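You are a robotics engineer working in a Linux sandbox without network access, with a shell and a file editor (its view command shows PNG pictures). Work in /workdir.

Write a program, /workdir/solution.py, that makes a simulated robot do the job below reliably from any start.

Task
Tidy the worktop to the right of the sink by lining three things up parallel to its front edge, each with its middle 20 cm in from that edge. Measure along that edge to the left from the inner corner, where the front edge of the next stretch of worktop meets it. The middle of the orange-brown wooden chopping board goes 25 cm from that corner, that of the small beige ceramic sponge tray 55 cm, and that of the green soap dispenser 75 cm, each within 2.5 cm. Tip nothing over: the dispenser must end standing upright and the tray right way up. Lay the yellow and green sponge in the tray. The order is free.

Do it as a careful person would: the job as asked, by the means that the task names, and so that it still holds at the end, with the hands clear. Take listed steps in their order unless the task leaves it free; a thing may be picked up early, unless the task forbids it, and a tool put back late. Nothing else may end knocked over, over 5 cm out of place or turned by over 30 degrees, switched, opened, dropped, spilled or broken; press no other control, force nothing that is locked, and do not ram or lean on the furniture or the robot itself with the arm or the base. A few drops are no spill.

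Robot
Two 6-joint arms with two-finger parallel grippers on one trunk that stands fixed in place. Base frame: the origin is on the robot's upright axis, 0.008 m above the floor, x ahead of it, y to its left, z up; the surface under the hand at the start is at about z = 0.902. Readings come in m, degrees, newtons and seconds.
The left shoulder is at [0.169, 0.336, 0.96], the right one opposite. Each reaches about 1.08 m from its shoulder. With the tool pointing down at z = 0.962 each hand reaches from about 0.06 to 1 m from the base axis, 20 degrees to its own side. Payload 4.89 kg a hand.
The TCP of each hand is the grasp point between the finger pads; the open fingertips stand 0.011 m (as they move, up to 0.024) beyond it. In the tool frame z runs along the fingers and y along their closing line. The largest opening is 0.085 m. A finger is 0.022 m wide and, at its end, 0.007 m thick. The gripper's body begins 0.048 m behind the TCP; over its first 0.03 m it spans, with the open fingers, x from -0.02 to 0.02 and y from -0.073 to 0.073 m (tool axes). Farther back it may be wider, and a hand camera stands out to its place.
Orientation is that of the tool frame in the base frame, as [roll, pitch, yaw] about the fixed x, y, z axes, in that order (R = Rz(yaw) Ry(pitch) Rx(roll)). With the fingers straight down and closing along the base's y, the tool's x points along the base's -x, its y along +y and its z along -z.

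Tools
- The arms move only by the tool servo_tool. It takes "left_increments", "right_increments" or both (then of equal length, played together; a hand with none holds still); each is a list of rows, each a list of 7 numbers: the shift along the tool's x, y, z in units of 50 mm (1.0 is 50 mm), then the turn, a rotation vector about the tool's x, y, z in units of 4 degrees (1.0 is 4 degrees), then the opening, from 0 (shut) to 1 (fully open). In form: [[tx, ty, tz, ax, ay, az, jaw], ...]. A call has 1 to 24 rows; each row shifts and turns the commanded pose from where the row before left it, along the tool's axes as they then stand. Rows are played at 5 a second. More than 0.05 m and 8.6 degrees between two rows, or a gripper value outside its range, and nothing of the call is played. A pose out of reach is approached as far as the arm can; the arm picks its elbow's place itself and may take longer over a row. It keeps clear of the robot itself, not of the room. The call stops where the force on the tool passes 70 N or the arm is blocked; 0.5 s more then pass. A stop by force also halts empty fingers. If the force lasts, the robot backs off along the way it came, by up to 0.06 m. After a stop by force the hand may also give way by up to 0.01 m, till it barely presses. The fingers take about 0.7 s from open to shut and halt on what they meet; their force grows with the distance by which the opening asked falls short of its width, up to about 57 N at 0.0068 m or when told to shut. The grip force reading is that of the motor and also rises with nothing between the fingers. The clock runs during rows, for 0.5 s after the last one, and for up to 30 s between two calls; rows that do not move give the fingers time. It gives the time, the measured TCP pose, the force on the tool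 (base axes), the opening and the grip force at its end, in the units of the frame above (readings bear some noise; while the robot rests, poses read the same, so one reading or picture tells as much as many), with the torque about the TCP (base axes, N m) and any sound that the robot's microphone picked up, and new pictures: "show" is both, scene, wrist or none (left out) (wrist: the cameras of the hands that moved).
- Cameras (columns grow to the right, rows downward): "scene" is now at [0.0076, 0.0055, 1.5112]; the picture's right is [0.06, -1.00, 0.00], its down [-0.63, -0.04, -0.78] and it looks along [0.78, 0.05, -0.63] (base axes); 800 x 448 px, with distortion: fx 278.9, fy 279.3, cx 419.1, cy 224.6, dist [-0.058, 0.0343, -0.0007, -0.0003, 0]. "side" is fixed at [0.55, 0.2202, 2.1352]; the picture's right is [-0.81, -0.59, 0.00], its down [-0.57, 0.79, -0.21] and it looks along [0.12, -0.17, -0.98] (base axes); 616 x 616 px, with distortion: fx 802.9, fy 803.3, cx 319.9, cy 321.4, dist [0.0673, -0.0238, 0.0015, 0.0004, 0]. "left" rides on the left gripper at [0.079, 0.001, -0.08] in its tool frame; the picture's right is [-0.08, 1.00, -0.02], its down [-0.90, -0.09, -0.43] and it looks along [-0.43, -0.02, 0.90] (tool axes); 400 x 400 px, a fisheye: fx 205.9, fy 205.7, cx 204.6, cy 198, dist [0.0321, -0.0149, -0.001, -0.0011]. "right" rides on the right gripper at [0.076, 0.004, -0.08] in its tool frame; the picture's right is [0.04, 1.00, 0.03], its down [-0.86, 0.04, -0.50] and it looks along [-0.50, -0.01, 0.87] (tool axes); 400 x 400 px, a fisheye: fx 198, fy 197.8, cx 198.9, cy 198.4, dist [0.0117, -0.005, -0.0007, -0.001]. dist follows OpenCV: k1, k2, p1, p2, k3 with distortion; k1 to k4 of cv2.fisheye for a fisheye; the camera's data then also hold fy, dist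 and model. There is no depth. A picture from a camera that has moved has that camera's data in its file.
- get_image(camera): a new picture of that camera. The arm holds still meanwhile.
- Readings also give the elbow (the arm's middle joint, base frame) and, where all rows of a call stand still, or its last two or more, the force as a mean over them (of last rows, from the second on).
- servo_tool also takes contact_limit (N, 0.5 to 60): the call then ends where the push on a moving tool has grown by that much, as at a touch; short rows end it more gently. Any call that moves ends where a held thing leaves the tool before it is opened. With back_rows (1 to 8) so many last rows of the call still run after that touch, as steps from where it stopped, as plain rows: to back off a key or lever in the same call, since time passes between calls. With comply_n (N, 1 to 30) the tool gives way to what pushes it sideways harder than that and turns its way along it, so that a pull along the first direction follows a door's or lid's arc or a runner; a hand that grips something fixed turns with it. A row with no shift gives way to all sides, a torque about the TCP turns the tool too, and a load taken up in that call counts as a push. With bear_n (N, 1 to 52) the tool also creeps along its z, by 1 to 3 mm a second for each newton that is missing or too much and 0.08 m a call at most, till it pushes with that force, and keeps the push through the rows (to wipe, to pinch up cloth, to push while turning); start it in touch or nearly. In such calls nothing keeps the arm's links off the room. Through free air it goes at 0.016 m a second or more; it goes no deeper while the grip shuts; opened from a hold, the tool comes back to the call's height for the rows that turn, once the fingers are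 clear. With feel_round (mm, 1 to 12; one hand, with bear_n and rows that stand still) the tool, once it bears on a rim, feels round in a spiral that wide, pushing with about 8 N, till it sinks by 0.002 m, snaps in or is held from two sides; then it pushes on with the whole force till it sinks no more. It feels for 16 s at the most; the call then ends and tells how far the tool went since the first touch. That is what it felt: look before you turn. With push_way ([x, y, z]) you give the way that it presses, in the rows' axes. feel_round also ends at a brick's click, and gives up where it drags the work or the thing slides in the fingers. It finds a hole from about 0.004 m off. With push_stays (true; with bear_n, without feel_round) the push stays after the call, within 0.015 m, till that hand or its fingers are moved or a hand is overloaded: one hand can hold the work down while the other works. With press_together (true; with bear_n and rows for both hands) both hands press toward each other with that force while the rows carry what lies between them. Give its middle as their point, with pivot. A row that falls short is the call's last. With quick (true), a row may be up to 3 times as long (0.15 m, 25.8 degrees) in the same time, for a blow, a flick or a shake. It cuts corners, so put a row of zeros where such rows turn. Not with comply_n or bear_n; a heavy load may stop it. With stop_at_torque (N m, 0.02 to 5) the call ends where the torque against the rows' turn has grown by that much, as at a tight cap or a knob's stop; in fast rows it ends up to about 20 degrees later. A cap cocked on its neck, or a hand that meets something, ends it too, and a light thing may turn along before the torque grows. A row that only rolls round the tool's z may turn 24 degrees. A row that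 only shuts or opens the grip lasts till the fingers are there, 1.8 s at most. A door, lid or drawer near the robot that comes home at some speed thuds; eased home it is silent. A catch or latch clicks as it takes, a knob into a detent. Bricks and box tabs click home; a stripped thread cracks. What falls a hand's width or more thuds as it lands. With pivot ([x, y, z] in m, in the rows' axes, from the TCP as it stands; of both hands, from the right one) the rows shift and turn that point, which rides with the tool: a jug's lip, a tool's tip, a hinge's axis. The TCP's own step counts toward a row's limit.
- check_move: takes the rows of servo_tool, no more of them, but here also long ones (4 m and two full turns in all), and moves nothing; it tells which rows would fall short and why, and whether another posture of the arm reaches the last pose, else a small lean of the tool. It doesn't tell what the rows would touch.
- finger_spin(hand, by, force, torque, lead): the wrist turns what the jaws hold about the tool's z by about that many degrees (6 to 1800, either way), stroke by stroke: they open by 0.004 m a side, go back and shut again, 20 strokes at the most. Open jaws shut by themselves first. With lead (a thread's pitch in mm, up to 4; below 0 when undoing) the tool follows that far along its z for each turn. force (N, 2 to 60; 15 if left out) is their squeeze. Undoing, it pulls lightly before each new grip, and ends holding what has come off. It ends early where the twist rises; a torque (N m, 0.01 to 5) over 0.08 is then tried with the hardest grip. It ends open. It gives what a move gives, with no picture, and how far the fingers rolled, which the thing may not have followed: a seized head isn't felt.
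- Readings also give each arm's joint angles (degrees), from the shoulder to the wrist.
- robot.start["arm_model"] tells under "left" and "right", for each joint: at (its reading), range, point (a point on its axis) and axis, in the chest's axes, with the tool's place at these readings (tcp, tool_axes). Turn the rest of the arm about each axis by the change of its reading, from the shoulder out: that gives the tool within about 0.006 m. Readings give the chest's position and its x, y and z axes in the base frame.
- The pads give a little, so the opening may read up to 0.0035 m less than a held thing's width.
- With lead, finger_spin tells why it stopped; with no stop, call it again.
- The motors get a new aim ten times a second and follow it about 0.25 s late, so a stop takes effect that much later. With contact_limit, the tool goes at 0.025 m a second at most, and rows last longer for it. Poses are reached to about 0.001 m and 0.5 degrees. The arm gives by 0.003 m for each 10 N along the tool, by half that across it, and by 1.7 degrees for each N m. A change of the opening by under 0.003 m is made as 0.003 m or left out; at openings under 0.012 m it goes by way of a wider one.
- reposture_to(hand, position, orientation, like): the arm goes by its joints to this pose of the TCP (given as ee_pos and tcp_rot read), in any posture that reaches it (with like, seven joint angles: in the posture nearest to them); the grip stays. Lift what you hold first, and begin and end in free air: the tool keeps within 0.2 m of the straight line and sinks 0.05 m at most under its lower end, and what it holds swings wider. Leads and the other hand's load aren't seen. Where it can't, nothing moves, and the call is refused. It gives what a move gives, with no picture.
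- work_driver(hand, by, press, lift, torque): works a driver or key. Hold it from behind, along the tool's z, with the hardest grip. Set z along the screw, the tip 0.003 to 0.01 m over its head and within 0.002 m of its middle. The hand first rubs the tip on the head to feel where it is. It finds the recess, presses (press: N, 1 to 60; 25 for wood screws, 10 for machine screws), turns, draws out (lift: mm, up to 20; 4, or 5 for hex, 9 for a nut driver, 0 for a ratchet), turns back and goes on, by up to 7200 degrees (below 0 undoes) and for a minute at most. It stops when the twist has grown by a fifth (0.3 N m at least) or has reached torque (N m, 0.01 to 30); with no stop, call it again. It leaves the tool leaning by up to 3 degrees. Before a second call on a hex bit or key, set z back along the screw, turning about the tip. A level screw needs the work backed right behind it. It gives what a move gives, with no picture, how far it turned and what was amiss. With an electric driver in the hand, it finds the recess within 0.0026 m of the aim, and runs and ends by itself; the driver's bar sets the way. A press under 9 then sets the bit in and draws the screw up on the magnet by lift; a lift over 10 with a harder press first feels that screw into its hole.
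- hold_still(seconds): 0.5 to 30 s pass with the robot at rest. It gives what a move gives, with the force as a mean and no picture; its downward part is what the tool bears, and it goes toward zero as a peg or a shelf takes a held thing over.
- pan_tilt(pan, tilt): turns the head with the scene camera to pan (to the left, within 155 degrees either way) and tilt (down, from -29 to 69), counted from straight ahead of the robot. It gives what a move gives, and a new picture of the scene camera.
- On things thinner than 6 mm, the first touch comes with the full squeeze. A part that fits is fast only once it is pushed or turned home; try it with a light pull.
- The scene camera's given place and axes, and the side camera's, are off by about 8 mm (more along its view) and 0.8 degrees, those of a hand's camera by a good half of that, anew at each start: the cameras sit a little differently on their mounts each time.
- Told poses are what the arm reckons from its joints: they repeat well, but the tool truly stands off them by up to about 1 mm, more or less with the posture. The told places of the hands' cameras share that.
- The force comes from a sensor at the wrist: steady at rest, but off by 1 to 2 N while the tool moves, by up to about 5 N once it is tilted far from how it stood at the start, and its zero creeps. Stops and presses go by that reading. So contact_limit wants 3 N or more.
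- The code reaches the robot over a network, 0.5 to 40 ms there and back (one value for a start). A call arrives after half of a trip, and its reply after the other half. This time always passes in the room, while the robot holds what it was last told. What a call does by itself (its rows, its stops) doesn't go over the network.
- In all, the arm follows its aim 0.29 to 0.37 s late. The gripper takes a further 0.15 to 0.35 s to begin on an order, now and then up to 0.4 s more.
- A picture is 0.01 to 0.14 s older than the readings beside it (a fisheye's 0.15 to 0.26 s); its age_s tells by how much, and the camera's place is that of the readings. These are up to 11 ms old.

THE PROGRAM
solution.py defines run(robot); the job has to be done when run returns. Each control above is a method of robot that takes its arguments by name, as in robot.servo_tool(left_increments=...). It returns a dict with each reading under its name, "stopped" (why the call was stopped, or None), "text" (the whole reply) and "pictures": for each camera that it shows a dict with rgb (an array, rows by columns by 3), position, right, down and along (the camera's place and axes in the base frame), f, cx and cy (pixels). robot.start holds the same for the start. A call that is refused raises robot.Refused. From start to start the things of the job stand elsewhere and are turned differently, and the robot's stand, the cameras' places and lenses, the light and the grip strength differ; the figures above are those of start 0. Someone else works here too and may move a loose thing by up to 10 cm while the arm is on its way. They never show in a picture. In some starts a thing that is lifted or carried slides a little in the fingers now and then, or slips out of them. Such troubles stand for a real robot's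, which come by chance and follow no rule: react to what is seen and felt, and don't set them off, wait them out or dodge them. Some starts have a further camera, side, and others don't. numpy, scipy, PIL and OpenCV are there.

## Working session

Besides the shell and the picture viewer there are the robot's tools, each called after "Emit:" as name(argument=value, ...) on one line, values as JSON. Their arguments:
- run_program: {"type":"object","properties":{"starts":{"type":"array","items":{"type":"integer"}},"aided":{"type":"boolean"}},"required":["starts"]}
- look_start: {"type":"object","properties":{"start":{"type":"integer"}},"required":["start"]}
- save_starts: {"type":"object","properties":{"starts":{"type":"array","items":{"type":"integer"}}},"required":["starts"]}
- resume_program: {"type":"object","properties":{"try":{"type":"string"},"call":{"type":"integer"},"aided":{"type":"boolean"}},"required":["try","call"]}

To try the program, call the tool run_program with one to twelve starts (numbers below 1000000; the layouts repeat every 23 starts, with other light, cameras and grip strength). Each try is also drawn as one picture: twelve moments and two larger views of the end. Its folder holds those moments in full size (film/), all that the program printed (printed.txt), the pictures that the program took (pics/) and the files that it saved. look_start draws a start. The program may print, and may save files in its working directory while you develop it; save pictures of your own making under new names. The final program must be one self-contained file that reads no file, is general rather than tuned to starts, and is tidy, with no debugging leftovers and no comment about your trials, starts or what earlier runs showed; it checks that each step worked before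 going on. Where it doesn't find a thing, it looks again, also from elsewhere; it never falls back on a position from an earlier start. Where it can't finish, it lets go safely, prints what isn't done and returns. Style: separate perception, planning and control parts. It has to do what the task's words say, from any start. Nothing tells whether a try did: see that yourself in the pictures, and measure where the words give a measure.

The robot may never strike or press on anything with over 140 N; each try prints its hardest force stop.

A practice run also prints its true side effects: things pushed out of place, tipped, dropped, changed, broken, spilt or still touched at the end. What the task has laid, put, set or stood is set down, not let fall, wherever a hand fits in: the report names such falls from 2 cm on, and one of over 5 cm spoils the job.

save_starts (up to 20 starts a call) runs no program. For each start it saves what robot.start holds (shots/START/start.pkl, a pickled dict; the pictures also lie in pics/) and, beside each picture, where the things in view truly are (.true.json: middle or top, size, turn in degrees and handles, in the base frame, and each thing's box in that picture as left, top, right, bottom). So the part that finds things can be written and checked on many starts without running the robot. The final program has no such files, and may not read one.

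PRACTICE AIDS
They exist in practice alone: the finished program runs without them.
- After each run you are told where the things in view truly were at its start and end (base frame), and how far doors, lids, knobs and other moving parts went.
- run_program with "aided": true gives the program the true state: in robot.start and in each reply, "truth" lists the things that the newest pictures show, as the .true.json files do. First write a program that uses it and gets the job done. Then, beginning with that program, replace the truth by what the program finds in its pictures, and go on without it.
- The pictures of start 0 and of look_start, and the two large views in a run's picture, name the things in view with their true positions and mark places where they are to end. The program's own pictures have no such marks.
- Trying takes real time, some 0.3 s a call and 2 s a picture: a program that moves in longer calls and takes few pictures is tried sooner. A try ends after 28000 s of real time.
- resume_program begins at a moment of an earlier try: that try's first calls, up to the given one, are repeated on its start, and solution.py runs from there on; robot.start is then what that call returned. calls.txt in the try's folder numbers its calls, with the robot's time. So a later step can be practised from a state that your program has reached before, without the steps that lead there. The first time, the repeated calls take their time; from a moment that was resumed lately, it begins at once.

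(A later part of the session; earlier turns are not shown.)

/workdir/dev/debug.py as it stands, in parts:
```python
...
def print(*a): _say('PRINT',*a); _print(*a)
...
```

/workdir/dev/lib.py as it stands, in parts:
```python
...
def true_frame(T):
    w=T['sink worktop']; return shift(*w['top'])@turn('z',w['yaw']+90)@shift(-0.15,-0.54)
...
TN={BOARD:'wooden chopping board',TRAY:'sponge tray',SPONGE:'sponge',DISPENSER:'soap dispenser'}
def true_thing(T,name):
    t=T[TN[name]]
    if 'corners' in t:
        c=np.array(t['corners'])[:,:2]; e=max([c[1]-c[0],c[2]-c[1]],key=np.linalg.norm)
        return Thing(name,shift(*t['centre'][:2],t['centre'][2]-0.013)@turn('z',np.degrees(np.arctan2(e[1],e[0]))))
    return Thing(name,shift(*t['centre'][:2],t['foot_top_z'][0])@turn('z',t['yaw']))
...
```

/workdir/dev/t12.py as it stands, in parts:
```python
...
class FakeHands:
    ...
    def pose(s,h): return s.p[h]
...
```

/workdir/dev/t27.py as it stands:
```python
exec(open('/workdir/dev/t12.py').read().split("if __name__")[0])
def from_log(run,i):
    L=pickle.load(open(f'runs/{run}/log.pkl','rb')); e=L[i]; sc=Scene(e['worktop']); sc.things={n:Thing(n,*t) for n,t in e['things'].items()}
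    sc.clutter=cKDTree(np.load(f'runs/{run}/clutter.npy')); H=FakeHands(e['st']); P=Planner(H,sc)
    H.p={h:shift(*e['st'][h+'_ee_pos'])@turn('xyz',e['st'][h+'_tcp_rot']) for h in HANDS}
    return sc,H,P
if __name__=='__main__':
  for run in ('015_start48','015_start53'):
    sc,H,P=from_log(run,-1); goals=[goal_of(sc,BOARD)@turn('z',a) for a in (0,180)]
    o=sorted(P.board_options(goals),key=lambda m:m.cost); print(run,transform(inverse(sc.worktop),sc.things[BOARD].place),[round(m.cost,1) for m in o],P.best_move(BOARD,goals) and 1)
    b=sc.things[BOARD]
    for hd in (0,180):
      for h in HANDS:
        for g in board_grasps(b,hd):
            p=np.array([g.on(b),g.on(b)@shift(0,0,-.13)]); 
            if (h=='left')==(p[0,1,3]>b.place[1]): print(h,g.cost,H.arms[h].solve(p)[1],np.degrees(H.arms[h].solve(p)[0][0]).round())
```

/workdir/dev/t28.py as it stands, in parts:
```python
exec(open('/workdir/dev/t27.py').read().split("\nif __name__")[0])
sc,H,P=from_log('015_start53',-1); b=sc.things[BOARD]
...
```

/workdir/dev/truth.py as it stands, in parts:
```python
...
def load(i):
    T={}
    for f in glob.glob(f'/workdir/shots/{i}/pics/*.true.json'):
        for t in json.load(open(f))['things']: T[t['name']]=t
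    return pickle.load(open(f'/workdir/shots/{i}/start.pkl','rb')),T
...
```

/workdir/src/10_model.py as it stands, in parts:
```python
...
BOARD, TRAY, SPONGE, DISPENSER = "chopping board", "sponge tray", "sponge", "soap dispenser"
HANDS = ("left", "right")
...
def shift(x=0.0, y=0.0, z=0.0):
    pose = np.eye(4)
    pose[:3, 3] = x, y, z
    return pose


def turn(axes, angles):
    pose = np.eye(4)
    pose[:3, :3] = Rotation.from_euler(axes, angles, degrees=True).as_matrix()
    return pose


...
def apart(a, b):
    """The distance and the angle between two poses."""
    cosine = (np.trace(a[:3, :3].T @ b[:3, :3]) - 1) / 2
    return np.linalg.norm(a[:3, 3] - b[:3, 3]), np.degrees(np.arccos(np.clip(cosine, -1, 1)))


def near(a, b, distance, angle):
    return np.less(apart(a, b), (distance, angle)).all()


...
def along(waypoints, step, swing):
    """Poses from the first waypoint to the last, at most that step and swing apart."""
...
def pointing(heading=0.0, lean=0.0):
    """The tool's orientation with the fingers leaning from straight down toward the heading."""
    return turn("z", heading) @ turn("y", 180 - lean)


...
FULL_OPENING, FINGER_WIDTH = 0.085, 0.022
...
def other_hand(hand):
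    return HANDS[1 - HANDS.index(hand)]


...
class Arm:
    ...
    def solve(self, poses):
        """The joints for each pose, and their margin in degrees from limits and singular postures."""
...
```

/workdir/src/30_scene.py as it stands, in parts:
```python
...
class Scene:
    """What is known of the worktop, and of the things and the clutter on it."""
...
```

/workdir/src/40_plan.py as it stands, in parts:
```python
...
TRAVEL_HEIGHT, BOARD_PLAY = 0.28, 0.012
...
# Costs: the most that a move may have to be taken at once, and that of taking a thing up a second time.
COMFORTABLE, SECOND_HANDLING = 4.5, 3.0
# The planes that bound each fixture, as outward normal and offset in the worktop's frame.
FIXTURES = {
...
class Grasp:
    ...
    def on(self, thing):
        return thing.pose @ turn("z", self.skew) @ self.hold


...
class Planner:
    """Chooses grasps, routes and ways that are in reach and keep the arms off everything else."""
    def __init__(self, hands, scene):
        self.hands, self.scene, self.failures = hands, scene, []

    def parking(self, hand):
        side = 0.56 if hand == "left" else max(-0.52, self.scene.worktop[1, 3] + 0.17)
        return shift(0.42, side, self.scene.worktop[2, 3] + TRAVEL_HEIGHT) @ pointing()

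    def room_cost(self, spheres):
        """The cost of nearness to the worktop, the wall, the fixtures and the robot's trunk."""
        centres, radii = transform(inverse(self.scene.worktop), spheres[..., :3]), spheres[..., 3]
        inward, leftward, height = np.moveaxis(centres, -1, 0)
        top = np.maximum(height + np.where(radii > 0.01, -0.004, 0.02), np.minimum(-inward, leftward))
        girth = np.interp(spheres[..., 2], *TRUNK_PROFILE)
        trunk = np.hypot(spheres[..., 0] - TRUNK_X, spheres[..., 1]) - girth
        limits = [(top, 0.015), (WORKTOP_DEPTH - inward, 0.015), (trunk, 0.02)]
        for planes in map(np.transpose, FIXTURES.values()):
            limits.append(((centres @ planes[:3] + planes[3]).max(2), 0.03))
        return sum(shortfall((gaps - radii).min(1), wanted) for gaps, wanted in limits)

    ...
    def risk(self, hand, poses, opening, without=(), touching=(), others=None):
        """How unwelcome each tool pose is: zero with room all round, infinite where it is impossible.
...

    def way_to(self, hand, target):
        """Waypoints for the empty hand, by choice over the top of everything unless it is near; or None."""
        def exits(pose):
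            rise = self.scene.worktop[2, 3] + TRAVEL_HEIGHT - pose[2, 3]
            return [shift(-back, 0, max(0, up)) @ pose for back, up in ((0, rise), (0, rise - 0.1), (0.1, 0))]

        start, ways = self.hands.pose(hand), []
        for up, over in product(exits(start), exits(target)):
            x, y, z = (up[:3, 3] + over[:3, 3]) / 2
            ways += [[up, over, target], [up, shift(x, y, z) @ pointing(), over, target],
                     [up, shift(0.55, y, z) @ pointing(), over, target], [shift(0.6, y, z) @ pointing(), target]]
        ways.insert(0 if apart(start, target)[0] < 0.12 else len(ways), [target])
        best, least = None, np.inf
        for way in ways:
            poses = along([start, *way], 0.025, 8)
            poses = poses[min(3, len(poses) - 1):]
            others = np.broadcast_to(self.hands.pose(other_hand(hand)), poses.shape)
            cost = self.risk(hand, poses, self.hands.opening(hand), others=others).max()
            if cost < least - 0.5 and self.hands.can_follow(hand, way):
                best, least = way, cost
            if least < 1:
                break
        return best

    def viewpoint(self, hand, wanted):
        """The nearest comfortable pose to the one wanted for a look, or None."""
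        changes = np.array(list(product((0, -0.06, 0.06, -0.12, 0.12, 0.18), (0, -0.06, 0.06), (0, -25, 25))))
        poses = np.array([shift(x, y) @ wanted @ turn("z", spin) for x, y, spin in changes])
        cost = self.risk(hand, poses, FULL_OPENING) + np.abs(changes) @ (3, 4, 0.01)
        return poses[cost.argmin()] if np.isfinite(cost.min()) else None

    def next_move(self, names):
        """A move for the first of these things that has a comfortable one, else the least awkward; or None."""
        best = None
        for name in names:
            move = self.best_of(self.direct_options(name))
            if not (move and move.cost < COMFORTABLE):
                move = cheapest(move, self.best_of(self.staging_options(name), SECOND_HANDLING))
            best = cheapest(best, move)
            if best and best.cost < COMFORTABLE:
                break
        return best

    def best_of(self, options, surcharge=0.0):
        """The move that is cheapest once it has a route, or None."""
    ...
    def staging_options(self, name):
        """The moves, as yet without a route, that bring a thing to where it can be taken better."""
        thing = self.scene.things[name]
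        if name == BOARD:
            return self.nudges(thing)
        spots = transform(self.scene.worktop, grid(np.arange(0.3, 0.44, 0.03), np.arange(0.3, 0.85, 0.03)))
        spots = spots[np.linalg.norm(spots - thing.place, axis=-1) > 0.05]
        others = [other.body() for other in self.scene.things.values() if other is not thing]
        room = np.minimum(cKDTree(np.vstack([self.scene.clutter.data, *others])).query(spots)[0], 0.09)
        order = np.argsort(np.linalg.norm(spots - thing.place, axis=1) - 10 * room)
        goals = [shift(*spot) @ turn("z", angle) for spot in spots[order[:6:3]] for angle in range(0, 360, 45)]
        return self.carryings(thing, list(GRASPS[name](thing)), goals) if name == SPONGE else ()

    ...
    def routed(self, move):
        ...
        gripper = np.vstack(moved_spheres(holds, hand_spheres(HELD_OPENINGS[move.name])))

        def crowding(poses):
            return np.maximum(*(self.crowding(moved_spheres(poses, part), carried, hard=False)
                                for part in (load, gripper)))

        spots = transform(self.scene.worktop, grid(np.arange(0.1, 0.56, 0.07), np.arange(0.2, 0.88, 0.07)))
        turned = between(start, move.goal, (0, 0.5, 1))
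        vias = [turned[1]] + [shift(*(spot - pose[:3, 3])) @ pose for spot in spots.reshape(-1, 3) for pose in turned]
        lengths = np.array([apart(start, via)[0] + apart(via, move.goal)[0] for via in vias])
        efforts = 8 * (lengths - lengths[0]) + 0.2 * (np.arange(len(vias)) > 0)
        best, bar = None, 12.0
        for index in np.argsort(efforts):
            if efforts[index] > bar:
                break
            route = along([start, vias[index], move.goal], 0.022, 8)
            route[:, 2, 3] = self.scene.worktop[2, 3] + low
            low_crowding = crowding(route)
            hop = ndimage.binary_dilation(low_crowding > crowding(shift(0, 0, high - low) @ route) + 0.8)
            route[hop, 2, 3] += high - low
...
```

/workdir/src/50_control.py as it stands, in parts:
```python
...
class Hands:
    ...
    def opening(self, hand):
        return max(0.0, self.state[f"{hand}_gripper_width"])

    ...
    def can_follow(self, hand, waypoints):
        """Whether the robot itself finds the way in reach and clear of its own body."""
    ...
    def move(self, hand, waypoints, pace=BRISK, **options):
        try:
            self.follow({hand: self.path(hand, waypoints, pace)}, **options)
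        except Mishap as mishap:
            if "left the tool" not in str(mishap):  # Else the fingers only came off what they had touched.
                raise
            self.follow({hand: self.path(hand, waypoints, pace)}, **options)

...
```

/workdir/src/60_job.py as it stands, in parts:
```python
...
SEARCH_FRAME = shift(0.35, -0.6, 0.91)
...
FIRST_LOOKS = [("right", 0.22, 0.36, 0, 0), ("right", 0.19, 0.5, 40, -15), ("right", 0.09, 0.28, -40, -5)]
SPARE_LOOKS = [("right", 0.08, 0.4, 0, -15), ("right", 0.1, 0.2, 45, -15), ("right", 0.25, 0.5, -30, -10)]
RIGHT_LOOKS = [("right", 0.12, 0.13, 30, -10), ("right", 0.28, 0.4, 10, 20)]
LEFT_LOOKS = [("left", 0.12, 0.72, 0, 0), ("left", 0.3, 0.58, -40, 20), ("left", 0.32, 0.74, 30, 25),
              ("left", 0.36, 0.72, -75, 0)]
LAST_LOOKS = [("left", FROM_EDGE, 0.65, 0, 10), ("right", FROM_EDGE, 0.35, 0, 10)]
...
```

```bash
cd /workdir && python - <<'E'
p='src/40_plan.py'; s=open(p).read()
s=s.replace("self.best_of(self.staging_options(name), SECOND_HANDLING)","self.best_of(self.staging_options(name), STAGING_COSTS[name])")
s=s.replace("goals) if name == SPONGE else ()","goals)")
s=s.replace("COMFORTABLE, SECOND_HANDLING = 4.5, 3.0\n","COMFORTABLE = 4.5\nSTAGING_COSTS = {BOARD: 4.0, TRAY: 20.0, SPONGE: 3.0, DISPENSER: 30.0}\n")
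s=s.replace('''        vias = [turned[1]] + [shift(*(spot - pose[:3, 3])) @ pose for spot in spots.reshape(-1, 3) for pose in turned]
''','''        vias = [turned[1]]
        if move.name != BOARD or move.helping:  # What is only pushed can't be steered.
            vias += [shift(*(spot - pose[:3, 3])) @ pose for spot in spots.reshape(-1, 3) for pose in turned]
''')
open(p,'w').write(s)
E
time (python dev/t12.py 0.09 5 0 1 2 3 4 5 6 7 8 9 10 11 > /tmp/a.txt & python dev/t12.py 0.09 6 12 13 14 15 16 17 18 19 20 21 22 > /tmp/b.txt; wait); cat /tmp/a.txt /tmp/b.txt | sed -E 's/\([0-9X]+ [0-9.]+ [0-9.]+\) \| //; s/\(g[0-9.]+\)//g'
```

```text
0 oard r c1.0 L0 w23 2s | tray l c0.5 L0 w33 0s | nser l c0.3 L0 w33 1s | onge r c3.0 L6 w23 1s
1 oard r c1.0 L0 w33 2s | tray l c0.5 L0 w33 0s | nser r c0.3 L0 w33 1s | onge* r c5.8 L0 w23 1s | onge r c1.7 L6 w13 0s
2 oard r c1.0 L0 w33 2s | tray l c0.6 L0 w33 0s | nser r c0.3 L0 w33 12s | onge* r c4.8 L0 w33 6s | onge r c2.4 L6 w13 1s
3 oard r c1.0 L0 w33 2s | tray l c0.4 L0 w33 0s | onge r c3.5 L13 w33 7s | nser l c0.3 L0 w33 1s
4 oard r c1.0 L0 w33 2s | tray l c0.4 L0 w33 0s | onge r c3.9 L16 w23 8s | nser l c0.3 L0 w33 0s
5 oard r c2.0 L0 w33 2s | tray l c0.6 L0 w33 0s | onge r c2.5 L7 w23 4s | nser l c0.3 L0 w33 0s
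6 oard r c2.0 L0 w33 2s | tray l c0.5 L0 w33 0s | onge l c2.5 L8 w33 4s | nser l c0.3 L0 w33 1s
7 oard r c1.0 L0 w33 2s | tray l c0.5 L0 w33 0s | onge r c3.7 L16 w23 8s | nser r c0.3 L0 w33 1s
8 oard r c1.5 L0 w43 2s | tray l c0.5 L0 w33 0s | onge r c3.6 L11 w33 7s | nser r c0.3 L0 w33 0s
9 oard r c1.0 L0 w33 2s | nser r c0.3 L0 w33 22s | tray r c6.1 L12 w33 15s | onge r c2.1 L10 w33 2s
10 oard r c1.0 L0 w33 2s | tray l c0.5 L0 w33 0s | onge r c3.5 L14 w43 7s | nser l c0.3 L0 w33 1s
11 oard r c1.0 L0 w33 2s | tray l c0.4 L0 w33 0s | nser l c0.3 L0 w33 1s | onge r c3.0 L7 w23 0s
12 oard r c1.0 L0 w33 2s | nser l c0.3 L0 w33 14s | tray r c5.3 L11 w33 15s | onge r c3.1 L13 w23 9s
13 oard r c1.7 L0 w33 2s | tray l c0.6 L0 w33 0s | onge r c3.7 L15 w23 8s | nser r c0.3 L0 w33 1s
14 oard r c1.2 L0 w33 2s | tray l c0.7 L0 w33 0s | onge l c1.9 L8 w23 2s | nser r c0.3 L0 w33 1s
15 oard r c3.3 L0 w33 3s | tray l c0.5 L0 w33 0s | onge l c1.6 L8 w33 1s | nser l c0.3 L0 w33 0s
16 oard r c1.0 L0 w33 2s | tray l c0.6 L0 w33 0s | onge r c1.9 L6 w23 0s | nser l c0.4 L0 w33 0s
17 oard r c1.2 L0 w33 2s | tray l c0.5 L0 w23 0s | nser l c0.3 L0 w33 1s | onge* r c9.4 L0 w43 1s | onge r c1.5 L6 w13 0s
18 oard r c1.0 L0 w33 2s | tray l c1.2 L0 w33 0s | nser l c0.3 L0 w33 1s | onge r c3.7 L7 w23 16s
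19 oard r c1.8 L0 w31 2s | tray l c0.6 L0 w33 0s | onge r c4.1 L7 w33 2s | nser r c0.3 L0 w33 1s
20 oard r c1.0 L0 w33 2s | tray l c0.5 L0 w33 0s | onge l c3.8 L7 w33 1s | nser l c0.3 L0 w33 1s
21 oard r c1.8 L0 w31 2s | tray l c0.5 L0 w33 0s | onge r c2.4 L12 w33 5s | nser r c0.3 L0 w33 1s
22 oard r c1.0 L0 w33 2s | tray l c0.5 L0 w33 0s | onge l c3.2 L14 w33 6s | nser r c0.4 L0 w33 1s
real	4m23.866s
user	7m31.177s
sys	0m0.472s
```

```bash
cd /workdir && cat src/*.py dev/debug.py > solution.py && python -c "import solution"
```

```text
(no output)
```

Emit:
run_program(starts=[48,53,57,47,51,54,56,59,60,61,67,68], aided=true)

```text
start 48: the program ran to its end; ended at 371 s after 254 calls; force stops 0; side effects: none; picture: runs/020_start48/film.png
truly, at the start (base frame, m): soap dispenser middle [0.936, 0.18, 0.997], turned 145.0 degrees; sink worktop top [0.516, -0.031, 0.914], turned -92.0 degrees; wooden chopping board middle [0.568, -0.03, 0.922], turned -72.0 degrees; sponge tray middle [0.76, 0.144, 0.927], turned -88.0 degrees; sponge middle [0.886, -0.221, 0.927]; whisk middle [0.787, -0.105, 0.928], turned -76.0 degrees
truly, at the end (base frame, m): soap dispenser middle [0.572, 0.175, 0.997], turned 150.0 degrees; sink worktop top [0.516, -0.031, 0.914], turned -92.0 degrees; wooden chopping board middle [0.556, -0.328, 0.922], turned -92.0 degrees; sponge tray middle [0.567, -0.027, 0.927], turned -92.0 degrees; sponge middle [0.567, -0.023, 0.931]; soap dispenser pump middle [0.581, 0.17, 1.102], slid to -0.0 (shut 0.0, open 0.013)
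truly, parts that move: worktop socket left switch turns from -10 (shut) to 10 (open) degrees: 10 at the start, 10 to 10 on the way, 10 at the end; worktop socket right switch turns from -10 (shut) to 10 (open) degrees: 10 at the start, 10 to 10 on the way, 10 at the end; soap dispenser pump slides from 0 (shut) to 13 (open) mm: -0 at the start, -0 to -0 on the way, -0 at the end
Starting again with the sponge: the right hand has no free way
Starting again with the sponge: the right hand has no free way
Starting again with the sponge: the right hand has no free way
Starting again with the sponge: the right hand has no free way
Everything is in its place.

start 53: the program ran to its end; ended at 279 s after 202 calls; force stops 0; side effects: none; picture: runs/020_start53/film.png
truly, at the start (base frame, m): soap dispenser middle [0.813, 0.339, 0.998], turned -71.0 degrees; sink worktop top [0.442, -0.028, 0.915], turned -89.0 degrees; wooden chopping board middle [0.524, -0.131, 0.923], turned -69.0 degrees; sponge tray middle [0.627, 0.247, 0.928], turned -85.0 degrees; sponge middle [0.85, 0.017, 0.928]; soap dispenser pump middle [0.81, 0.349, 1.103], slid to -0.0 (shut 0.0, open 0.013); whisk middle [0.707, -0.028, 0.929], turned -124.0 degrees
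truly, at the end (base frame, m): soap dispenser middle [0.483, 0.182, 0.998], turned -73.0 degrees; sink worktop top [0.442, -0.028, 0.915], turned -89.0 degrees; wooden chopping board middle [0.502, -0.323, 0.923], turned -88.0 degrees; sponge tray middle [0.492, -0.021, 0.928], turned -88.0 degrees; sponge middle [0.491, -0.019, 0.932]; soap dispenser pump middle [0.48, 0.191, 1.103], slid to -0.0 (shut 0.0, open 0.013); mixer tap spout middle [0.753, 0.777, 1.176], turned to 42.0 degrees (shut 0.0, open 60.0)
truly, parts that move: soap dispenser pump slides from 0 (shut) to 13 (open) mm: -0 at the start, -0 to -0 on the way, -0 at the end; mixer tap spout turns from 0 (shut) to 60 (open) degrees: 42 at the start, 42 to 42 on the way, 42 at the end; worktop socket left switch turns from -10 (shut) to 10 (open) degrees: 10 at the start, 10 to 10 on the way, 10 at the end; worktop socket right switch turns from -10 (shut) to 10 (open) degrees: 10 at the start, 10 to 10 on the way, 10 at the end; tap lever turns from 0 (shut) to 40 (open) degrees: 0 at the start, 0 to 0 on the way, 0 at the end
Everything is in its place.

start 57: the program ran to its end; ended at 333 s after 247 calls; force stops 0; side effects: none; picture: runs/020_start57/film.png
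truly, at the start (base frame, m): soap dispenser middle [0.923, 0.328, 0.991], turned -21.0 degrees; sink worktop top [0.589, -0.019, 0.907], turned -85.0 degrees; wooden chopping board middle [0.542, -0.056, 0.916], turned -65.0 degrees; sponge tray middle [0.782, 0.219, 0.92], turned -81.0 degrees; sponge middle [0.98, -0.064, 0.92]; whisk middle [0.846, -0.065, 0.923], turned -108.0 degrees
truly, at the end (base frame, m): soap dispenser middle [0.621, 0.192, 0.991], turned -15.0 degrees; sink worktop top [0.589, -0.019, 0.907], turned -85.0 degrees; wooden chopping board middle [0.668, -0.309, 0.916], turned -85.0 degrees; sponge tray middle [0.638, -0.011, 0.92], turned -85.0 degrees; sponge middle [0.638, -0.012, 0.924]; soap dispenser pump middle [0.612, 0.195, 1.096], slid to -0.0 (shut 0.0, open 0.013)
truly, parts that move: worktop socket left switch turns from -10 (shut) to 10 (open) degrees: 10 at the start, 10 to 10 on the way, 10 at the end; worktop socket right switch turns from -10 (shut) to 10 (open) degrees: 10 at the start, 10 to 10 on the way, 10 at the end; soap dispenser pump slides from 0 (shut) to 13 (open) mm: -0 at the start, -0 to -0 on the way, -0 at the end; baking cupboard door turns from 0 (shut) to 100 (open) degrees: 17.6 at the start, 17.6 to 17.6 on the way, 17.6 at the end
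Starting again with the sponge tray: it lies elsewhere now
Everything is in its place.

start 47: the program ran to its end; ended at 295 s after 218 calls; force stops 0; side effects: none; picture: runs/020_start47/film.png
truly, at the start (base frame, m): soap dispenser middle [0.804, 0.283, 1.001], turned -65.0 degrees; sink worktop top [0.541, -0.074, 0.918], turned -85.0 degrees; wooden chopping board middle [0.588, -0.151, 0.926], turned -65.0 degrees; sponge tray middle [0.765, 0.144, 0.93], turned -81.0 degrees; sponge middle [0.896, 0.014, 0.931]; soap dispenser pump middle [0.8, 0.292, 1.106], slid to -0.0 (shut 0.0, open 0.013); whisk middle [0.82, -0.151, 0.931], turned -61.0 degrees
truly, at the end (base frame, m): soap dispenser middle [0.573, 0.138, 1.001], turned -65.0 degrees; sink worktop top [0.541, -0.074, 0.918], turned -85.0 degrees; wooden chopping board middle [0.615, -0.363, 0.926], turned -86.0 degrees; sponge tray middle [0.591, -0.063, 0.93], turned -87.0 degrees; sponge middle [0.591, -0.06, 0.935]; mixer tap spout middle [0.809, 0.746, 1.179], turned to 42.0 degrees (shut 0.0, open 60.0); soap dispenser pump middle [0.568, 0.147, 1.106], slid to -0.0 (shut 0.0, open 0.013)
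truly, parts that move: soap dispenser pump slides from 0 (shut) to 13 (open) mm: -0 at the start, -0 to -0 on the way, -0 at the end; mixer tap spout turns from 0 (shut) to 60 (open) degrees: 42 at the start, 42 to 42 on the way, 42 at the end; worktop socket left switch turns from -10 (shut) to 10 (open) degrees: 10 at the start, 10 to 10 on the way, 10 at the end; worktop socket right switch turns from -10 (shut) to 10 (open) degrees: 10 at the start, 10 to 10 on the way, 10 at the end
Starting again with the chopping board: it lies elsewhere now
Everything is in its place.

start 51: the program ran to its end; ended at 274 s after 201 calls; force stops 0; side effects: none; picture: runs/020_start51/film.png
truly, at the start (base frame, m): soap dispenser middle [0.869, 0.211, 0.996], turned -5.0 degrees; sink worktop top [0.467, -0.057, 0.912], turned -93.0 degrees; wooden chopping board middle [0.494, -0.28, 0.921], turned -73.0 degrees; sponge tray middle [0.687, 0.178, 0.925], turned -89.0 degrees; sponge middle [0.861, -0.075, 0.925]; soap dispenser pump middle [0.859, 0.211, 1.1], slid to -0.0 (shut 0.0, open 0.013); whisk middle [0.75, -0.105, 0.927], turned -43.0 degrees; dish brush middle [0.897, 0.495, 0.934], turned -102.0 degrees
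truly, at the end (base frame, m): soap dispenser middle [0.528, 0.147, 0.996], turned -1.0 degrees; sink worktop top [0.467, -0.057, 0.912], turned -93.0 degrees; wooden chopping board middle [0.503, -0.355, 0.921], turned -93.0 degrees; sponge tray middle [0.519, -0.051, 0.925], turned -93.0 degrees; sponge middle [0.519, -0.05, 0.929]; soap dispenser pump middle [0.518, 0.148, 1.1], slid to -0.0 (shut 0.0, open 0.013); mixer tap spout middle [0.838, 0.722, 1.174], turned to 42.0 degrees (shut 0.0, open 60.0)
truly, parts that move: soap dispenser pump slides from 0 (shut) to 13 (open) mm: -0 at the start, -0 to -0 on the way, -0 at the end; mixer tap spout turns from 0 (shut) to 60 (open) degrees: 42 at the start, 42 to 42 on the way, 42 at the end; worktop socket left switch turns from -10 (shut) to 10 (open) degrees: 10 at the start, 10 to 10 on the way, 10 at the end; worktop socket right switch turns from -10 (shut) to 10 (open) degrees: 10 at the start, 10 to 10 on the way, 10 at the end
Everything is in its place.

start 54: the program ran to its end; ended at 282 s after 202 calls; force stops 0; side effects: none; picture: runs/020_start54/film.png
truly, at the start (base frame, m): soap dispenser middle [0.89, 0.079, 0.984], turned -22.0 degrees; sink worktop top [0.456, -0.196, 0.9], turned -95.0 degrees; wooden chopping board middle [0.402, -0.457, 0.909], turned -75.0 degrees; sponge tray middle [0.663, 0.025, 0.913], turned -91.0 degrees; sponge middle [0.871, -0.217, 0.914]; worktop socket left switch middle [0.899, -0.59, 1.128], turned to 10.0 degrees (shut -10.0, open 10.0); whisk middle [0.661, -0.244, 0.916], turned -138.0 degrees; worktop socket right switch middle [0.897, -0.612, 1.128], turned to 10.0 degrees (shut -10.0, open 10.0); mixer tap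 spout middle [0.86, 0.566, 1.162], turned to 42.0 degrees (shut 0.0, open 60.0)
truly, at the end (base frame, m): soap dispenser middle [0.532, 0.006, 0.984], turned -18.0 degrees; sink worktop top [0.456, -0.196, 0.9], turned -95.0 degrees; wooden chopping board middle [0.48, -0.495, 0.909], turned -96.0 degrees; sponge tray middle [0.51, -0.192, 0.913], turned -95.0 degrees; sponge middle [0.509, -0.192, 0.918]; mixer tap spout middle [0.86, 0.566, 1.162], turned to 42.0 degrees (shut 0.0, open 60.0)
truly, parts that move: worktop socket left switch turns from -10 (shut) to 10 (open) degrees: 10 at the start, 10 to 10 on the way, 10 at the end; worktop socket right switch turns from -10 (shut) to 10 (open) degrees: 10 at the start, 10 to 10 on the way, 10 at the end; mixer tap spout turns from 0 (shut) to 60 (open) degrees: 42 at the start, 42 to 42 on the way, 42 at the end; soap dispenser pump slides from 0 (shut) to 13 (open) mm: -0 at the start, -0 to -0 on the way, -0 at the end
Everything is in its place.

start 56: the program ran to its end; ended at 277 s after 200 calls; force stops 0; side effects: none; picture: runs/020_start56/film.png
truly, at the start (base frame, m): soap dispenser middle [0.744, 0.256, 1.001], turned 179.0 degrees; sink worktop top [0.455, -0.07, 0.918], turned -94.0 degrees; wooden chopping board middle [0.487, -0.266, 0.926], turned -74.0 degrees; sponge tray middle [0.66, 0.124, 0.931], turned -90.0 degrees; sponge middle [0.83, -0.266, 0.931]; whisk middle [0.675, -0.162, 0.932], turned -93.0 degrees; worktop socket left switch middle [0.908, -0.453, 1.145], turned to 10.0 degrees (shut -10.0, open 10.0); worktop socket right switch middle [0.906, -0.475, 1.145], turned to 10.0 degrees (shut -10.0, open 10.0)
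truly, at the end (base frame, m): soap dispenser middle [0.524, 0.134, 1.001], turned -179.0 degrees; sink worktop top [0.455, -0.07, 0.918], turned -94.0 degrees; wooden chopping board middle [0.486, -0.37, 0.926], turned -94.0 degrees; sponge tray middle [0.508, -0.065, 0.931], turned -94.0 degrees; sponge middle [0.508, -0.065, 0.935]; mixer tap spout middle [0.84, 0.703, 1.18], turned to 42.0 degrees (shut 0.0, open 60.0); soap dispenser pump middle [0.533, 0.134, 1.106], slid to -0.0 (shut 0.0, open 0.013)
truly, parts that move: worktop socket left switch turns from -10 (shut) to 10 (open) degrees: 10 at the start, 10 to 10 on the way, 10 at the end; worktop socket right switch turns from -10 (shut) to 10 (open) degrees: 10 at the start, 10 to 10 on the way, 10 at the end; mixer tap spout turns from 0 (shut) to 60 (open) degrees: 42 at the start, 42 to 42 on the way, 42 at the end; soap dispenser pump slides from 0 (shut) to 13 (open) mm: -0 at the start, -0 to -0 on the way, -0 at the end
Everything is in its place.

start 59: the program ran to its end; ended at 271 s after 201 calls; force stops 0; side effects: none; picture: runs/020_start59/film.png
truly, at the start (base frame, m): soap dispenser middle [0.913, 0.24, 0.986], turned -69.0 degrees; sink worktop top [0.484, -0.014, 0.903], turned -86.0 degrees; wooden chopping board middle [0.571, -0.189, 0.911], turned -66.0 degrees; sponge tray middle [0.728, 0.205, 0.916], turned -82.0 degrees; sponge middle [0.852, 0.019, 0.916]; mixer tap spout middle [0.761, 0.803, 1.165], turned to 42.0 degrees (shut 0.0, open 60.0)
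truly, at the end (base frame, m): soap dispenser middle [0.517, 0.2, 0.987], turned -69.0 degrees; sink worktop top [0.484, -0.014, 0.903], turned -86.0 degrees; wooden chopping board middle [0.555, -0.305, 0.911], turned -87.0 degrees; sponge tray middle [0.535, -0.001, 0.916], turned -86.0 degrees; sponge middle [0.535, 0.0, 0.92]; soap dispenser pump middle [0.514, 0.21, 1.091], slid to -0.0 (shut 0.0, open 0.013); mixer tap spout middle [0.761, 0.803, 1.165], turned to 42.0 degrees (shut 0.0, open 60.0)
truly, parts that move: mixer tap spout turns from 0 (shut) to 60 (open) degrees: 42 at the start, 42 to 42 on the way, 42 at the end; worktop socket left switch turns from -10 (shut) to 10 (open) degrees: 10 at the start, 10 to 10 on the way, 10 at the end; worktop socket right switch turns from -10 (shut) to 10 (open) degrees: 10 at the start, 10 to 10 on the way, 10 at the end; soap dispenser pump slides from 0 (shut) to 13 (open) mm: -0 at the start, -0 to -0 on the way, -0 at the end; air fryer heat dial turns from 0 (shut) to 240 (open) degrees: 0 at the start, 0 to 0 on the way, 0 at the end
Everything is in its place.

start 60: the program ran to its end; ended at 262 s after 195 calls; force stops 0; side effects: none; picture: runs/020_start60/film.png
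truly, at the start (base frame, m): soap dispenser middle [0.921, 0.185, 0.989], turned 154.0 degrees; sink worktop top [0.524, -0.133, 0.906], turned -93.0 degrees; wooden chopping board middle [0.494, -0.21, 0.914], turned -73.0 degrees; sponge tray middle [0.707, 0.118, 0.919], turned -89.0 degrees; sponge middle [0.816, 0.046, 0.919]; soap dispenser pump middle [0.93, 0.181, 1.094], slid to -0.0 (shut 0.0, open 0.013); whisk middle [0.731, -0.241, 0.92], turned -39.0 degrees; dish brush middle [0.934, 0.445, 0.928], turned -89.0 degrees
truly, at the end (base frame, m): soap dispenser middle [0.588, 0.074, 0.99], turned 157.0 degrees; sink worktop top [0.524, -0.133, 0.906], turned -93.0 degrees; wooden chopping board middle [0.562, -0.429, 0.914], turned -93.0 degrees; sponge tray middle [0.578, -0.125, 0.919], turned -92.0 degrees; sponge middle [0.578, -0.126, 0.923]
truly, parts that move: soap dispenser pump slides from 0 (shut) to 13 (open) mm: -0 at the start, -0 to -0 on the way, -0 at the end; worktop socket left switch turns from -10 (shut) to 10 (open) degrees: 10 at the start, 10 to 10 on the way, 10 at the end; worktop socket right switch turns from -10 (shut) to 10 (open) degrees: 10 at the start, 10 to 10 on the way, 10 at the end; baking cupboard door turns from 0 (shut) to 100 (open) degrees: 0 at the start, 0 to 0 on the way, 0 at the end; air fryer heat dial turns from 0 (shut) to 240 (open) degrees: 0 at the start, 0 to 0 on the way, 0 at the end
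Everything is in its place.

start 61: the program ran to its end; ended at 279 s after 208 calls; force stops 0; side effects: none; picture: runs/020_start61/film.png
truly, at the start (base frame, m): soap dispenser middle [0.823, 0.33, 0.999], turned -105.0 degrees; sink worktop top [0.493, -0.026, 0.915], turned -91.0 degrees; wooden chopping board middle [0.469, -0.111, 0.924], turned -71.0 degrees; sponge tray middle [0.691, 0.275, 0.928], turned -87.0 degrees; sponge middle [0.82, 0.182, 0.928]; soap dispenser pump middle [0.825, 0.34, 1.103], slid to -0.0 (shut 0.0, open 0.013); whisk middle [0.756, -0.072, 0.929], turned -147.0 degrees
truly, at the end (base frame, m): soap dispenser middle [0.545, 0.183, 0.999], turned -111.0 degrees; sink worktop top [0.493, -0.026, 0.915], turned -91.0 degrees; wooden chopping board middle [0.539, -0.322, 0.924], turned -91.0 degrees; sponge tray middle [0.547, -0.015, 0.928], turned -91.0 degrees; sponge middle [0.546, -0.016, 0.932]; soap dispenser pump middle [0.549, 0.192, 1.103], slid to -0.0 (shut 0.0, open 0.013)
truly, parts that move: soap dispenser pump slides from 0 (shut) to 13 (open) mm: -0 at the start, -0 to -0 on the way, -0 at the end; worktop socket left switch turns from -10 (shut) to 10 (open) degrees: 10 at the start, 10 to 10 on the way, 10 at the end; worktop socket right switch turns from -10 (shut) to 10 (open) degrees: 10 at the start, 10 to 10 on the way, 10 at the end; tap lever turns from 0 (shut) to 40 (open) degrees: 0 at the start, 0 to 0 on the way, 0 at the end
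Starting again with the chopping board: it lies elsewhere now
Everything is in its place.

start 67: the program ran to its end; ended at 111 s after 83 calls; force stops 0; side effects: none; picture: runs/020_start67/film.png
truly, at the start (base frame, m): soap dispenser middle [0.855, 0.177, 0.984], turned 49.0 degrees; sink worktop top [0.399, -0.102, 0.901], turned -93.0 degrees; wooden chopping board middle [0.347, -0.221, 0.909], turned -73.0 degrees; sponge tray middle [0.714, 0.139, 0.914], turned -89.0 degrees; sponge middle [0.75, -0.267, 0.914]; mixer tap spout middle [0.767, 0.677, 1.163], turned to 42.0 degrees (shut 0.0, open 60.0); whisk middle [0.676, -0.097, 0.915], turned -135.0 degrees; worktop socket left switch middle [0.859, -0.476, 1.128], turned to 10.0 degrees (shut -10.0, open 10.0); worktop socket right switch middle [0.858, -0.498, 1.128], turned to 10.0 degrees (shut -10.0, open 10.0)
truly, at the end (base frame, m): soap dispenser middle [0.855, 0.177, 0.984], turned 49.0 degrees; sink worktop top [0.399, -0.102, 0.901], turned -93.0 degrees; wooden chopping board middle [0.437, -0.399, 0.909], turned -93.0 degrees; sponge tray middle [0.714, 0.139, 0.914], turned -89.0 degrees; sponge middle [0.75, -0.267, 0.914]; mixer tap spout middle [0.767, 0.677, 1.163], turned to 42.0 degrees (shut 0.0, open 60.0); air fryer cord middle [0.79, -0.766, 0.927]; glass worktop saver middle [0.132, -0.85, 0.904], turned -93.0 degrees; air fryer plug middle [0.847, -0.725, 1.051], turned -93.0 degrees
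truly, parts that move: mixer tap spout turns from 0 (shut) to 60 (open) degrees: 42 at the start, 42 to 42 on the way, 42 at the end; worktop socket left switch turns from -10 (shut) to 10 (open) degrees: 10 at the start, 10 to 10 on the way, 10 at the end; worktop socket right switch turns from -10 (shut) to 10 (open) degrees: 10 at the start, 10 to 10 on the way, 10 at the end; soap dispenser pump slides from 0 (shut) to 13 (open) mm: -0 at the start, -0 to -0 on the way, -0 at the end
Starting again with the sponge tray: the right hand has no free way
Stopped: the right hand has no free way
Stopped: the right hand has no free way
Not done: sponge tray, sponge, soap dispenser

start 68: the program ran to its end; ended at 309 s after 224 calls; force stops 0; side effects: none; picture: runs/020_start68/film.png
truly, at the start (base frame, m): soap dispenser middle [0.794, 0.26, 0.986], turned 35.0 degrees; sink worktop top [0.39, -0.068, 0.902], turned -88.0 degrees; wooden chopping board middle [0.394, -0.191, 0.911], turned -68.0 degrees; sponge tray middle [0.573, 0.206, 0.915], turned -84.0 degrees; sponge middle [0.737, -0.046, 0.915]; soap dispenser pump middle [0.786, 0.255, 1.091], slid to -0.0 (shut 0.0, open 0.013); whisk middle [0.629, -0.077, 0.917], turned -100.0 degrees; worktop socket left switch middle [0.877, -0.406, 1.13], turned to 10.0 degrees (shut -10.0, open 10.0); worktop socket right switch middle [0.878, -0.428, 1.13], turned to 10.0 degrees (shut -10.0, open 10.0)
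truly, at the end (base frame, m): soap dispenser middle [0.434, 0.144, 0.986], turned 40.0 degrees; sink worktop top [0.39, -0.068, 0.902], turned -88.0 degrees; wooden chopping board middle [0.451, -0.361, 0.911], turned -88.0 degrees; sponge tray middle [0.444, -0.055, 0.915], turned -91.0 degrees; sponge middle [0.44, -0.055, 0.919]; mixer tap spout middle [0.699, 0.738, 1.164], turned to 42.0 degrees (shut 0.0, open 60.0); soap dispenser pump middle [0.427, 0.138, 1.091], slid to -0.0 (shut 0.0, open 0.013); tap lever middle [0.758, 0.733, 0.975], turned to 0.0 degrees (shut 0.0, open 40.0); dish brush middle [0.774, 0.513, 0.924], turned -77.0 degrees
truly, parts that move: soap dispenser pump slides from 0 (shut) to 13 (open) mm: -0 at the start, -0 to -0 on the way, -0 at the end; worktop socket left switch turns from -10 (shut) to 10 (open) degrees: 10 at the start, 10 to 10 on the way, 10 at the end; worktop socket right switch turns from -10 (shut) to 10 (open) degrees: 10 at the start, 10 to 10 on the way, 10 at the end; mixer tap spout turns from 0 (shut) to 60 (open) degrees: 42 at the start, 42 to 42 on the way, 42 at the end; tap lever turns from 0 (shut) to 40 (open) degrees: 0 at the start, 0 to 0 on the way, 0 at the end
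Starting again with the sponge tray: it lies elsewhere now
Everything is in its place.
```

```bash
cd /workdir && grep -E "CHECK" runs/020_start*/debug.txt | cut -c1-200 | head; python - <<'E'
p='src/40_plan.py'; s=open(p).read()
a=s.index('    def way_to(self'); b=s.index('    def viewpoint(self')
s=s[:a]+'''    def way_risk(self, hand, waypoints):
        """The worst risk for the empty hand once it has left the first waypoint."""
        poses = along(waypoints, 0.02, 8)
        poses = poses[min(2, len(poses) - 1):]
        others = np.broadcast_to(self.hands.pose(other_hand(hand)), poses.shape)
        return self.risk(hand, poses, self.hands.opening(hand), others=others).max()

    def exits(self, hand, pose):
        """The best few poses to which the hand gets straight from this one, by choice high above it."""
        rise = max(0, self.scene.worktop[2, 3] + TRAVEL_HEIGHT - pose[2, 3])
        steps = np.unique(list(product((0, -0.1, 0.1), (0, -0.1, 0.1), (rise, rise / 2, 0))), axis=0)
        exits = np.array([shift(*step) @ pose for step in steps])
        cost = 8 * np.abs(steps - (0, 0, rise)).sum(1) + [self.way_risk(hand, [pose, end]) for end in exits]
        return exits[np.argsort(cost)[:min(5, np.isfinite(cost).sum())]]

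    def ways(self, hand, start, target):
        """Ways to try, the plainest first: over the top of everything unless the target is near."""
        if apart(start, target)[0] < 0.12:
            yield [target]
        for up, over in product(self.exits(hand, start), self.exits(hand, target)):
            x, y, z = (up[:3, 3] + over[:3, 3]) / 2
            yield [up, over, target]
            for ahead in (x, 0.55):
                yield [up, shift(ahead, y, z) @ pointing(), over, target]
        yield [shift(0.6, *(start + target)[1:3, 3] / 2) @ pointing(), target]

    def way_to(self, hand, target):
        """Waypoints that take the empty hand to the target, or None."""
        start, best, least = self.hands.pose(hand), None, np.inf
        unavoidable = self.way_risk(hand, [target])
        for way in self.ways(hand, start, target):
            cost = self.way_risk(hand, [start, *way])
            if cost < least - 0.5 and self.hands.can_follow(hand, way):
                best, least = way, cost
            if least <= unavoidable + 1:
                break
        return best

'''+s[b:]
a=s.index('    def parking(self'); b=s.index('    def room_cost(self')
s=s[:a]+'''    def parking(self, hand):
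        """The hand's place out to its own side, as far out as the room allows."""
        key = hand, self.scene.worktop.tobytes()
        if key not in self.parkings:
            arm, height = self.hands.arms[hand], self.scene.worktop[2, 3] + TRAVEL_HEIGHT
            sides = np.arange(0.56, 0.3, -0.02) if hand == "left" else np.arange(-0.5, -0.3, 0.02)
            poses = np.array([shift(0.42, side, height) @ pointing() for side in sides])
            spheres = arm.spheres(arm.solve(poses)[0], FULL_OPENING) + (0, 0, 0, 0.02)
            self.parkings[key] = poses[self.room_cost(spheres).argmin()]
        return self.parkings[key]

'''+s[b:]
s=s.replace("self.hands, self.scene, self.failures = hands, scene, []","self.hands, self.scene, self.failures, self.parkings = hands, scene, [], {}")
open(p,'w').write(s)
E
cat > dev/t32.py <<'E'
exec(open('/workdir/dev/t27.py').read().split("\nif __name__")[0])
def rep(P,h,t):
    t0=time.time(); w=P.way_to(h,t); return 'X' if w is None else '%d/%.1f/%.1fs'%(len(w),P.way_risk(h,[P.hands.pose(h),*w]),time.time()-t0)
sc,H,P=from_log('020_start67',-1); print(rep(P,'right',P.parking('right')),P.parking('right')[:3,3])
sc,H,P=from_log('020_start48',26); m=P.next_move([SPONGE]); H.p['left']=P.parking('left'); print(m.cost,rep(P,m.hand,m.grasp.on(sc.things[SPONGE])@shift(0,0,-.13)))
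for i in range(23):
    st,T=load(i); sc=Scene(true_frame(T)); P=Planner(FakeHands(st),sc); print(i,P.parking('left')[1,3].round(2),P.parking('right')[1,3].round(2),end=' | ')
E
python dev/t32.py; grep -E "PLAN|PRINT" runs/020_start48/debug.txt | cut -c1-120
```

```text
3/1.0/1.0s [ 0.42   -0.46    1.1813]
4.078531952716434 4/1.8/0.4s
0 0.56 -0.5 | 1 0.56 -0.5 | 2 0.56 -0.5 | 3 0.56 -0.5 | 4 0.56 -0.5 | 5 0.56 -0.5 | 6 0.56 -0.5 | 7 0.56 -0.5 | 8 0.56 -0.5 | 9 0.56 -0.5 | 10 0.56 -0.48 | 11 0.56 -0.5 | 12 0.56 -0.5 | 13 0.56 -0.5 | 14 0.56 -0.5 | 15 0.56 -0.5 | 16 0.56 -0.5 | 17 0.56 -0.5 | 18 0.56 -0.5 | 19 0.56 -0.48 | 20 0.56 -0.5 | 21 0.56 -0.46 | 22 0.46 -0.44 |  45.1 PLAN chopping board right c1.0 g0.3 skew0 hop0 rough0 1.7s
107.6 PLAN sponge tray left c0.5 g0.0 skew0 hop0 rough0 0.2s
151.2 PLAN sponge right c4.1 g0.6 skew-8 hop7 rough0 3.0s
159.3 PRINT Starting again with the sponge: the right hand has no free way
165.1 PLAN sponge right c4.1 g0.6 skew172 hop7 rough0 2.5s
165.1 PRINT Starting again with the sponge: the right hand has no free way
169.4 PLAN soap dispenser left c0.3 g0.0 skew12 hop0 rough0 6.0s
224.8 PLAN sponge right c5.1 g0.6 skew-8 hop7 rough0 5.0s
234.0 PRINT Starting again with the sponge: the right hand has no free way
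239.8 PLAN sponge right c5.1 g0.6 skew172 hop7 rough0 5.4s
239.8 PRINT Starting again with the sponge: the right hand has no free way
247.1 PLAN sponge right c5.7 g1.0 skew200 hop3 rough1 4.9s
296.8 PLAN sponge right c1.8 g0.1 skew180 hop7 rough0 0.9s
349.5 PLAN None 0.0s
367.8 PLAN None 0.0s
370.6 PRINT Everything is in its place.
```

```bash
cd /workdir && cat > dev/t33.py <<'E'
exec(open('/workdir/dev/t12.py').read().split("if __name__")[0])
for i in map(int,sys.argv[1:]):
    st,T=load(i); F=true_frame(T); sc=Scene(SEARCH_FRAME); H=FakeHands(st); P=Planner(H,sc); Q=Planner(H,Scene(F)); out=[]; t0=time.time()
    H.p={h:shift(*st[h+'_ee_pos'])@turn('xyz',st[h+'_tcp_rot']) for h in HANDS}; Q.scene.things={n:true_thing(T,n) for n in TN}
    def go(h,t,tag):
        w=None if t is None else P.way_to(h,t)
        if w is None: out.append(tag+':X'); return
        r=Q.way_risk(h,[H.p[h],*w]); H.p[h]=t
        if r>1.5: out.append('%s:%.1f'%(tag,r))
    for k,(h,v,u,hd,ln) in enumerate(FIRST_LOOKS+RIGHT_LOOKS+LEFT_LOOKS+LAST_LOOKS+SPARE_LOOKS):
        if k==3: sc.worktop=F
        o=other_hand(h)
        if apart(H.p[o],P.parking(o))[0]>.025: go(o,P.parking(o),'park%d'%k)
        go(h,P.viewpoint(h,sc.worktop@shift(v,u,TRAVEL_HEIGHT)@pointing(hd,ln)),str(k))
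    print(i,*out,'%.0fs'%(time.time()-t0),end=' | ',flush=True)
E
time (python dev/t33.py $(seq 0 19) > /tmp/a.txt & python dev/t33.py $(seq 20 39) > /tmp/b.txt; wait); cat /tmp/a.txt /tmp/b.txt; echo; (python dev/t12.py 0.09 15 0 1 2 3 4 5 6 7 8 9 10 11 > /tmp/a.txt & python dev/t12.py 0.09 16 12 13 14 15 16 17 18 19 20 21 22 > /tmp/b.txt; wait); cat /tmp/a.txt /tmp/b.txt | grep -E "X|NONE" | sed -E 's/\(g[0-9.]+\)//g'; cat /tmp/a.txt /tmp/b.txt | wc -l
```

```text
0 1s | 1 2s | 2 2s | 3 1s | 4 2s | 5 4s | 6 2s | 7 2s | 8 2s | 9 2s | 10 2s | 11 2s | 12 2s | 13 1s | 14 1s | 15 1s | 16 3s | 17 1s | 18 1s | 19 1s | 20 2s | 21 1s | 22 1s | 23 2s | 24 2s | 25 2s | 26 1s | 27 2s | 28 3s | 29 2s | 30 2s | 31 2s | 32 1s | 33 2s | 34 2s | 35 1s | 36 1s | 37 1s | 38 2s | 39 3s | 
23
real	0m36.501s
user	1m11.220s
sys	0m0.355s
```

```bash
cd /workdir && cat > dev/force_nudge.py <<'E'

_direct=Planner.direct_options
def _d(self,name):
    if name==BOARD and _J[0].placings[BOARD]==0: return []
    return _direct(self,name)
Planner.direct_options=_d
STAGING_COSTS[BOARD]=0
E
cat src/*.py dev/debug.py dev/force_nudge.py > solution.py && python -c "import solution"
```

```text
(no output)
```

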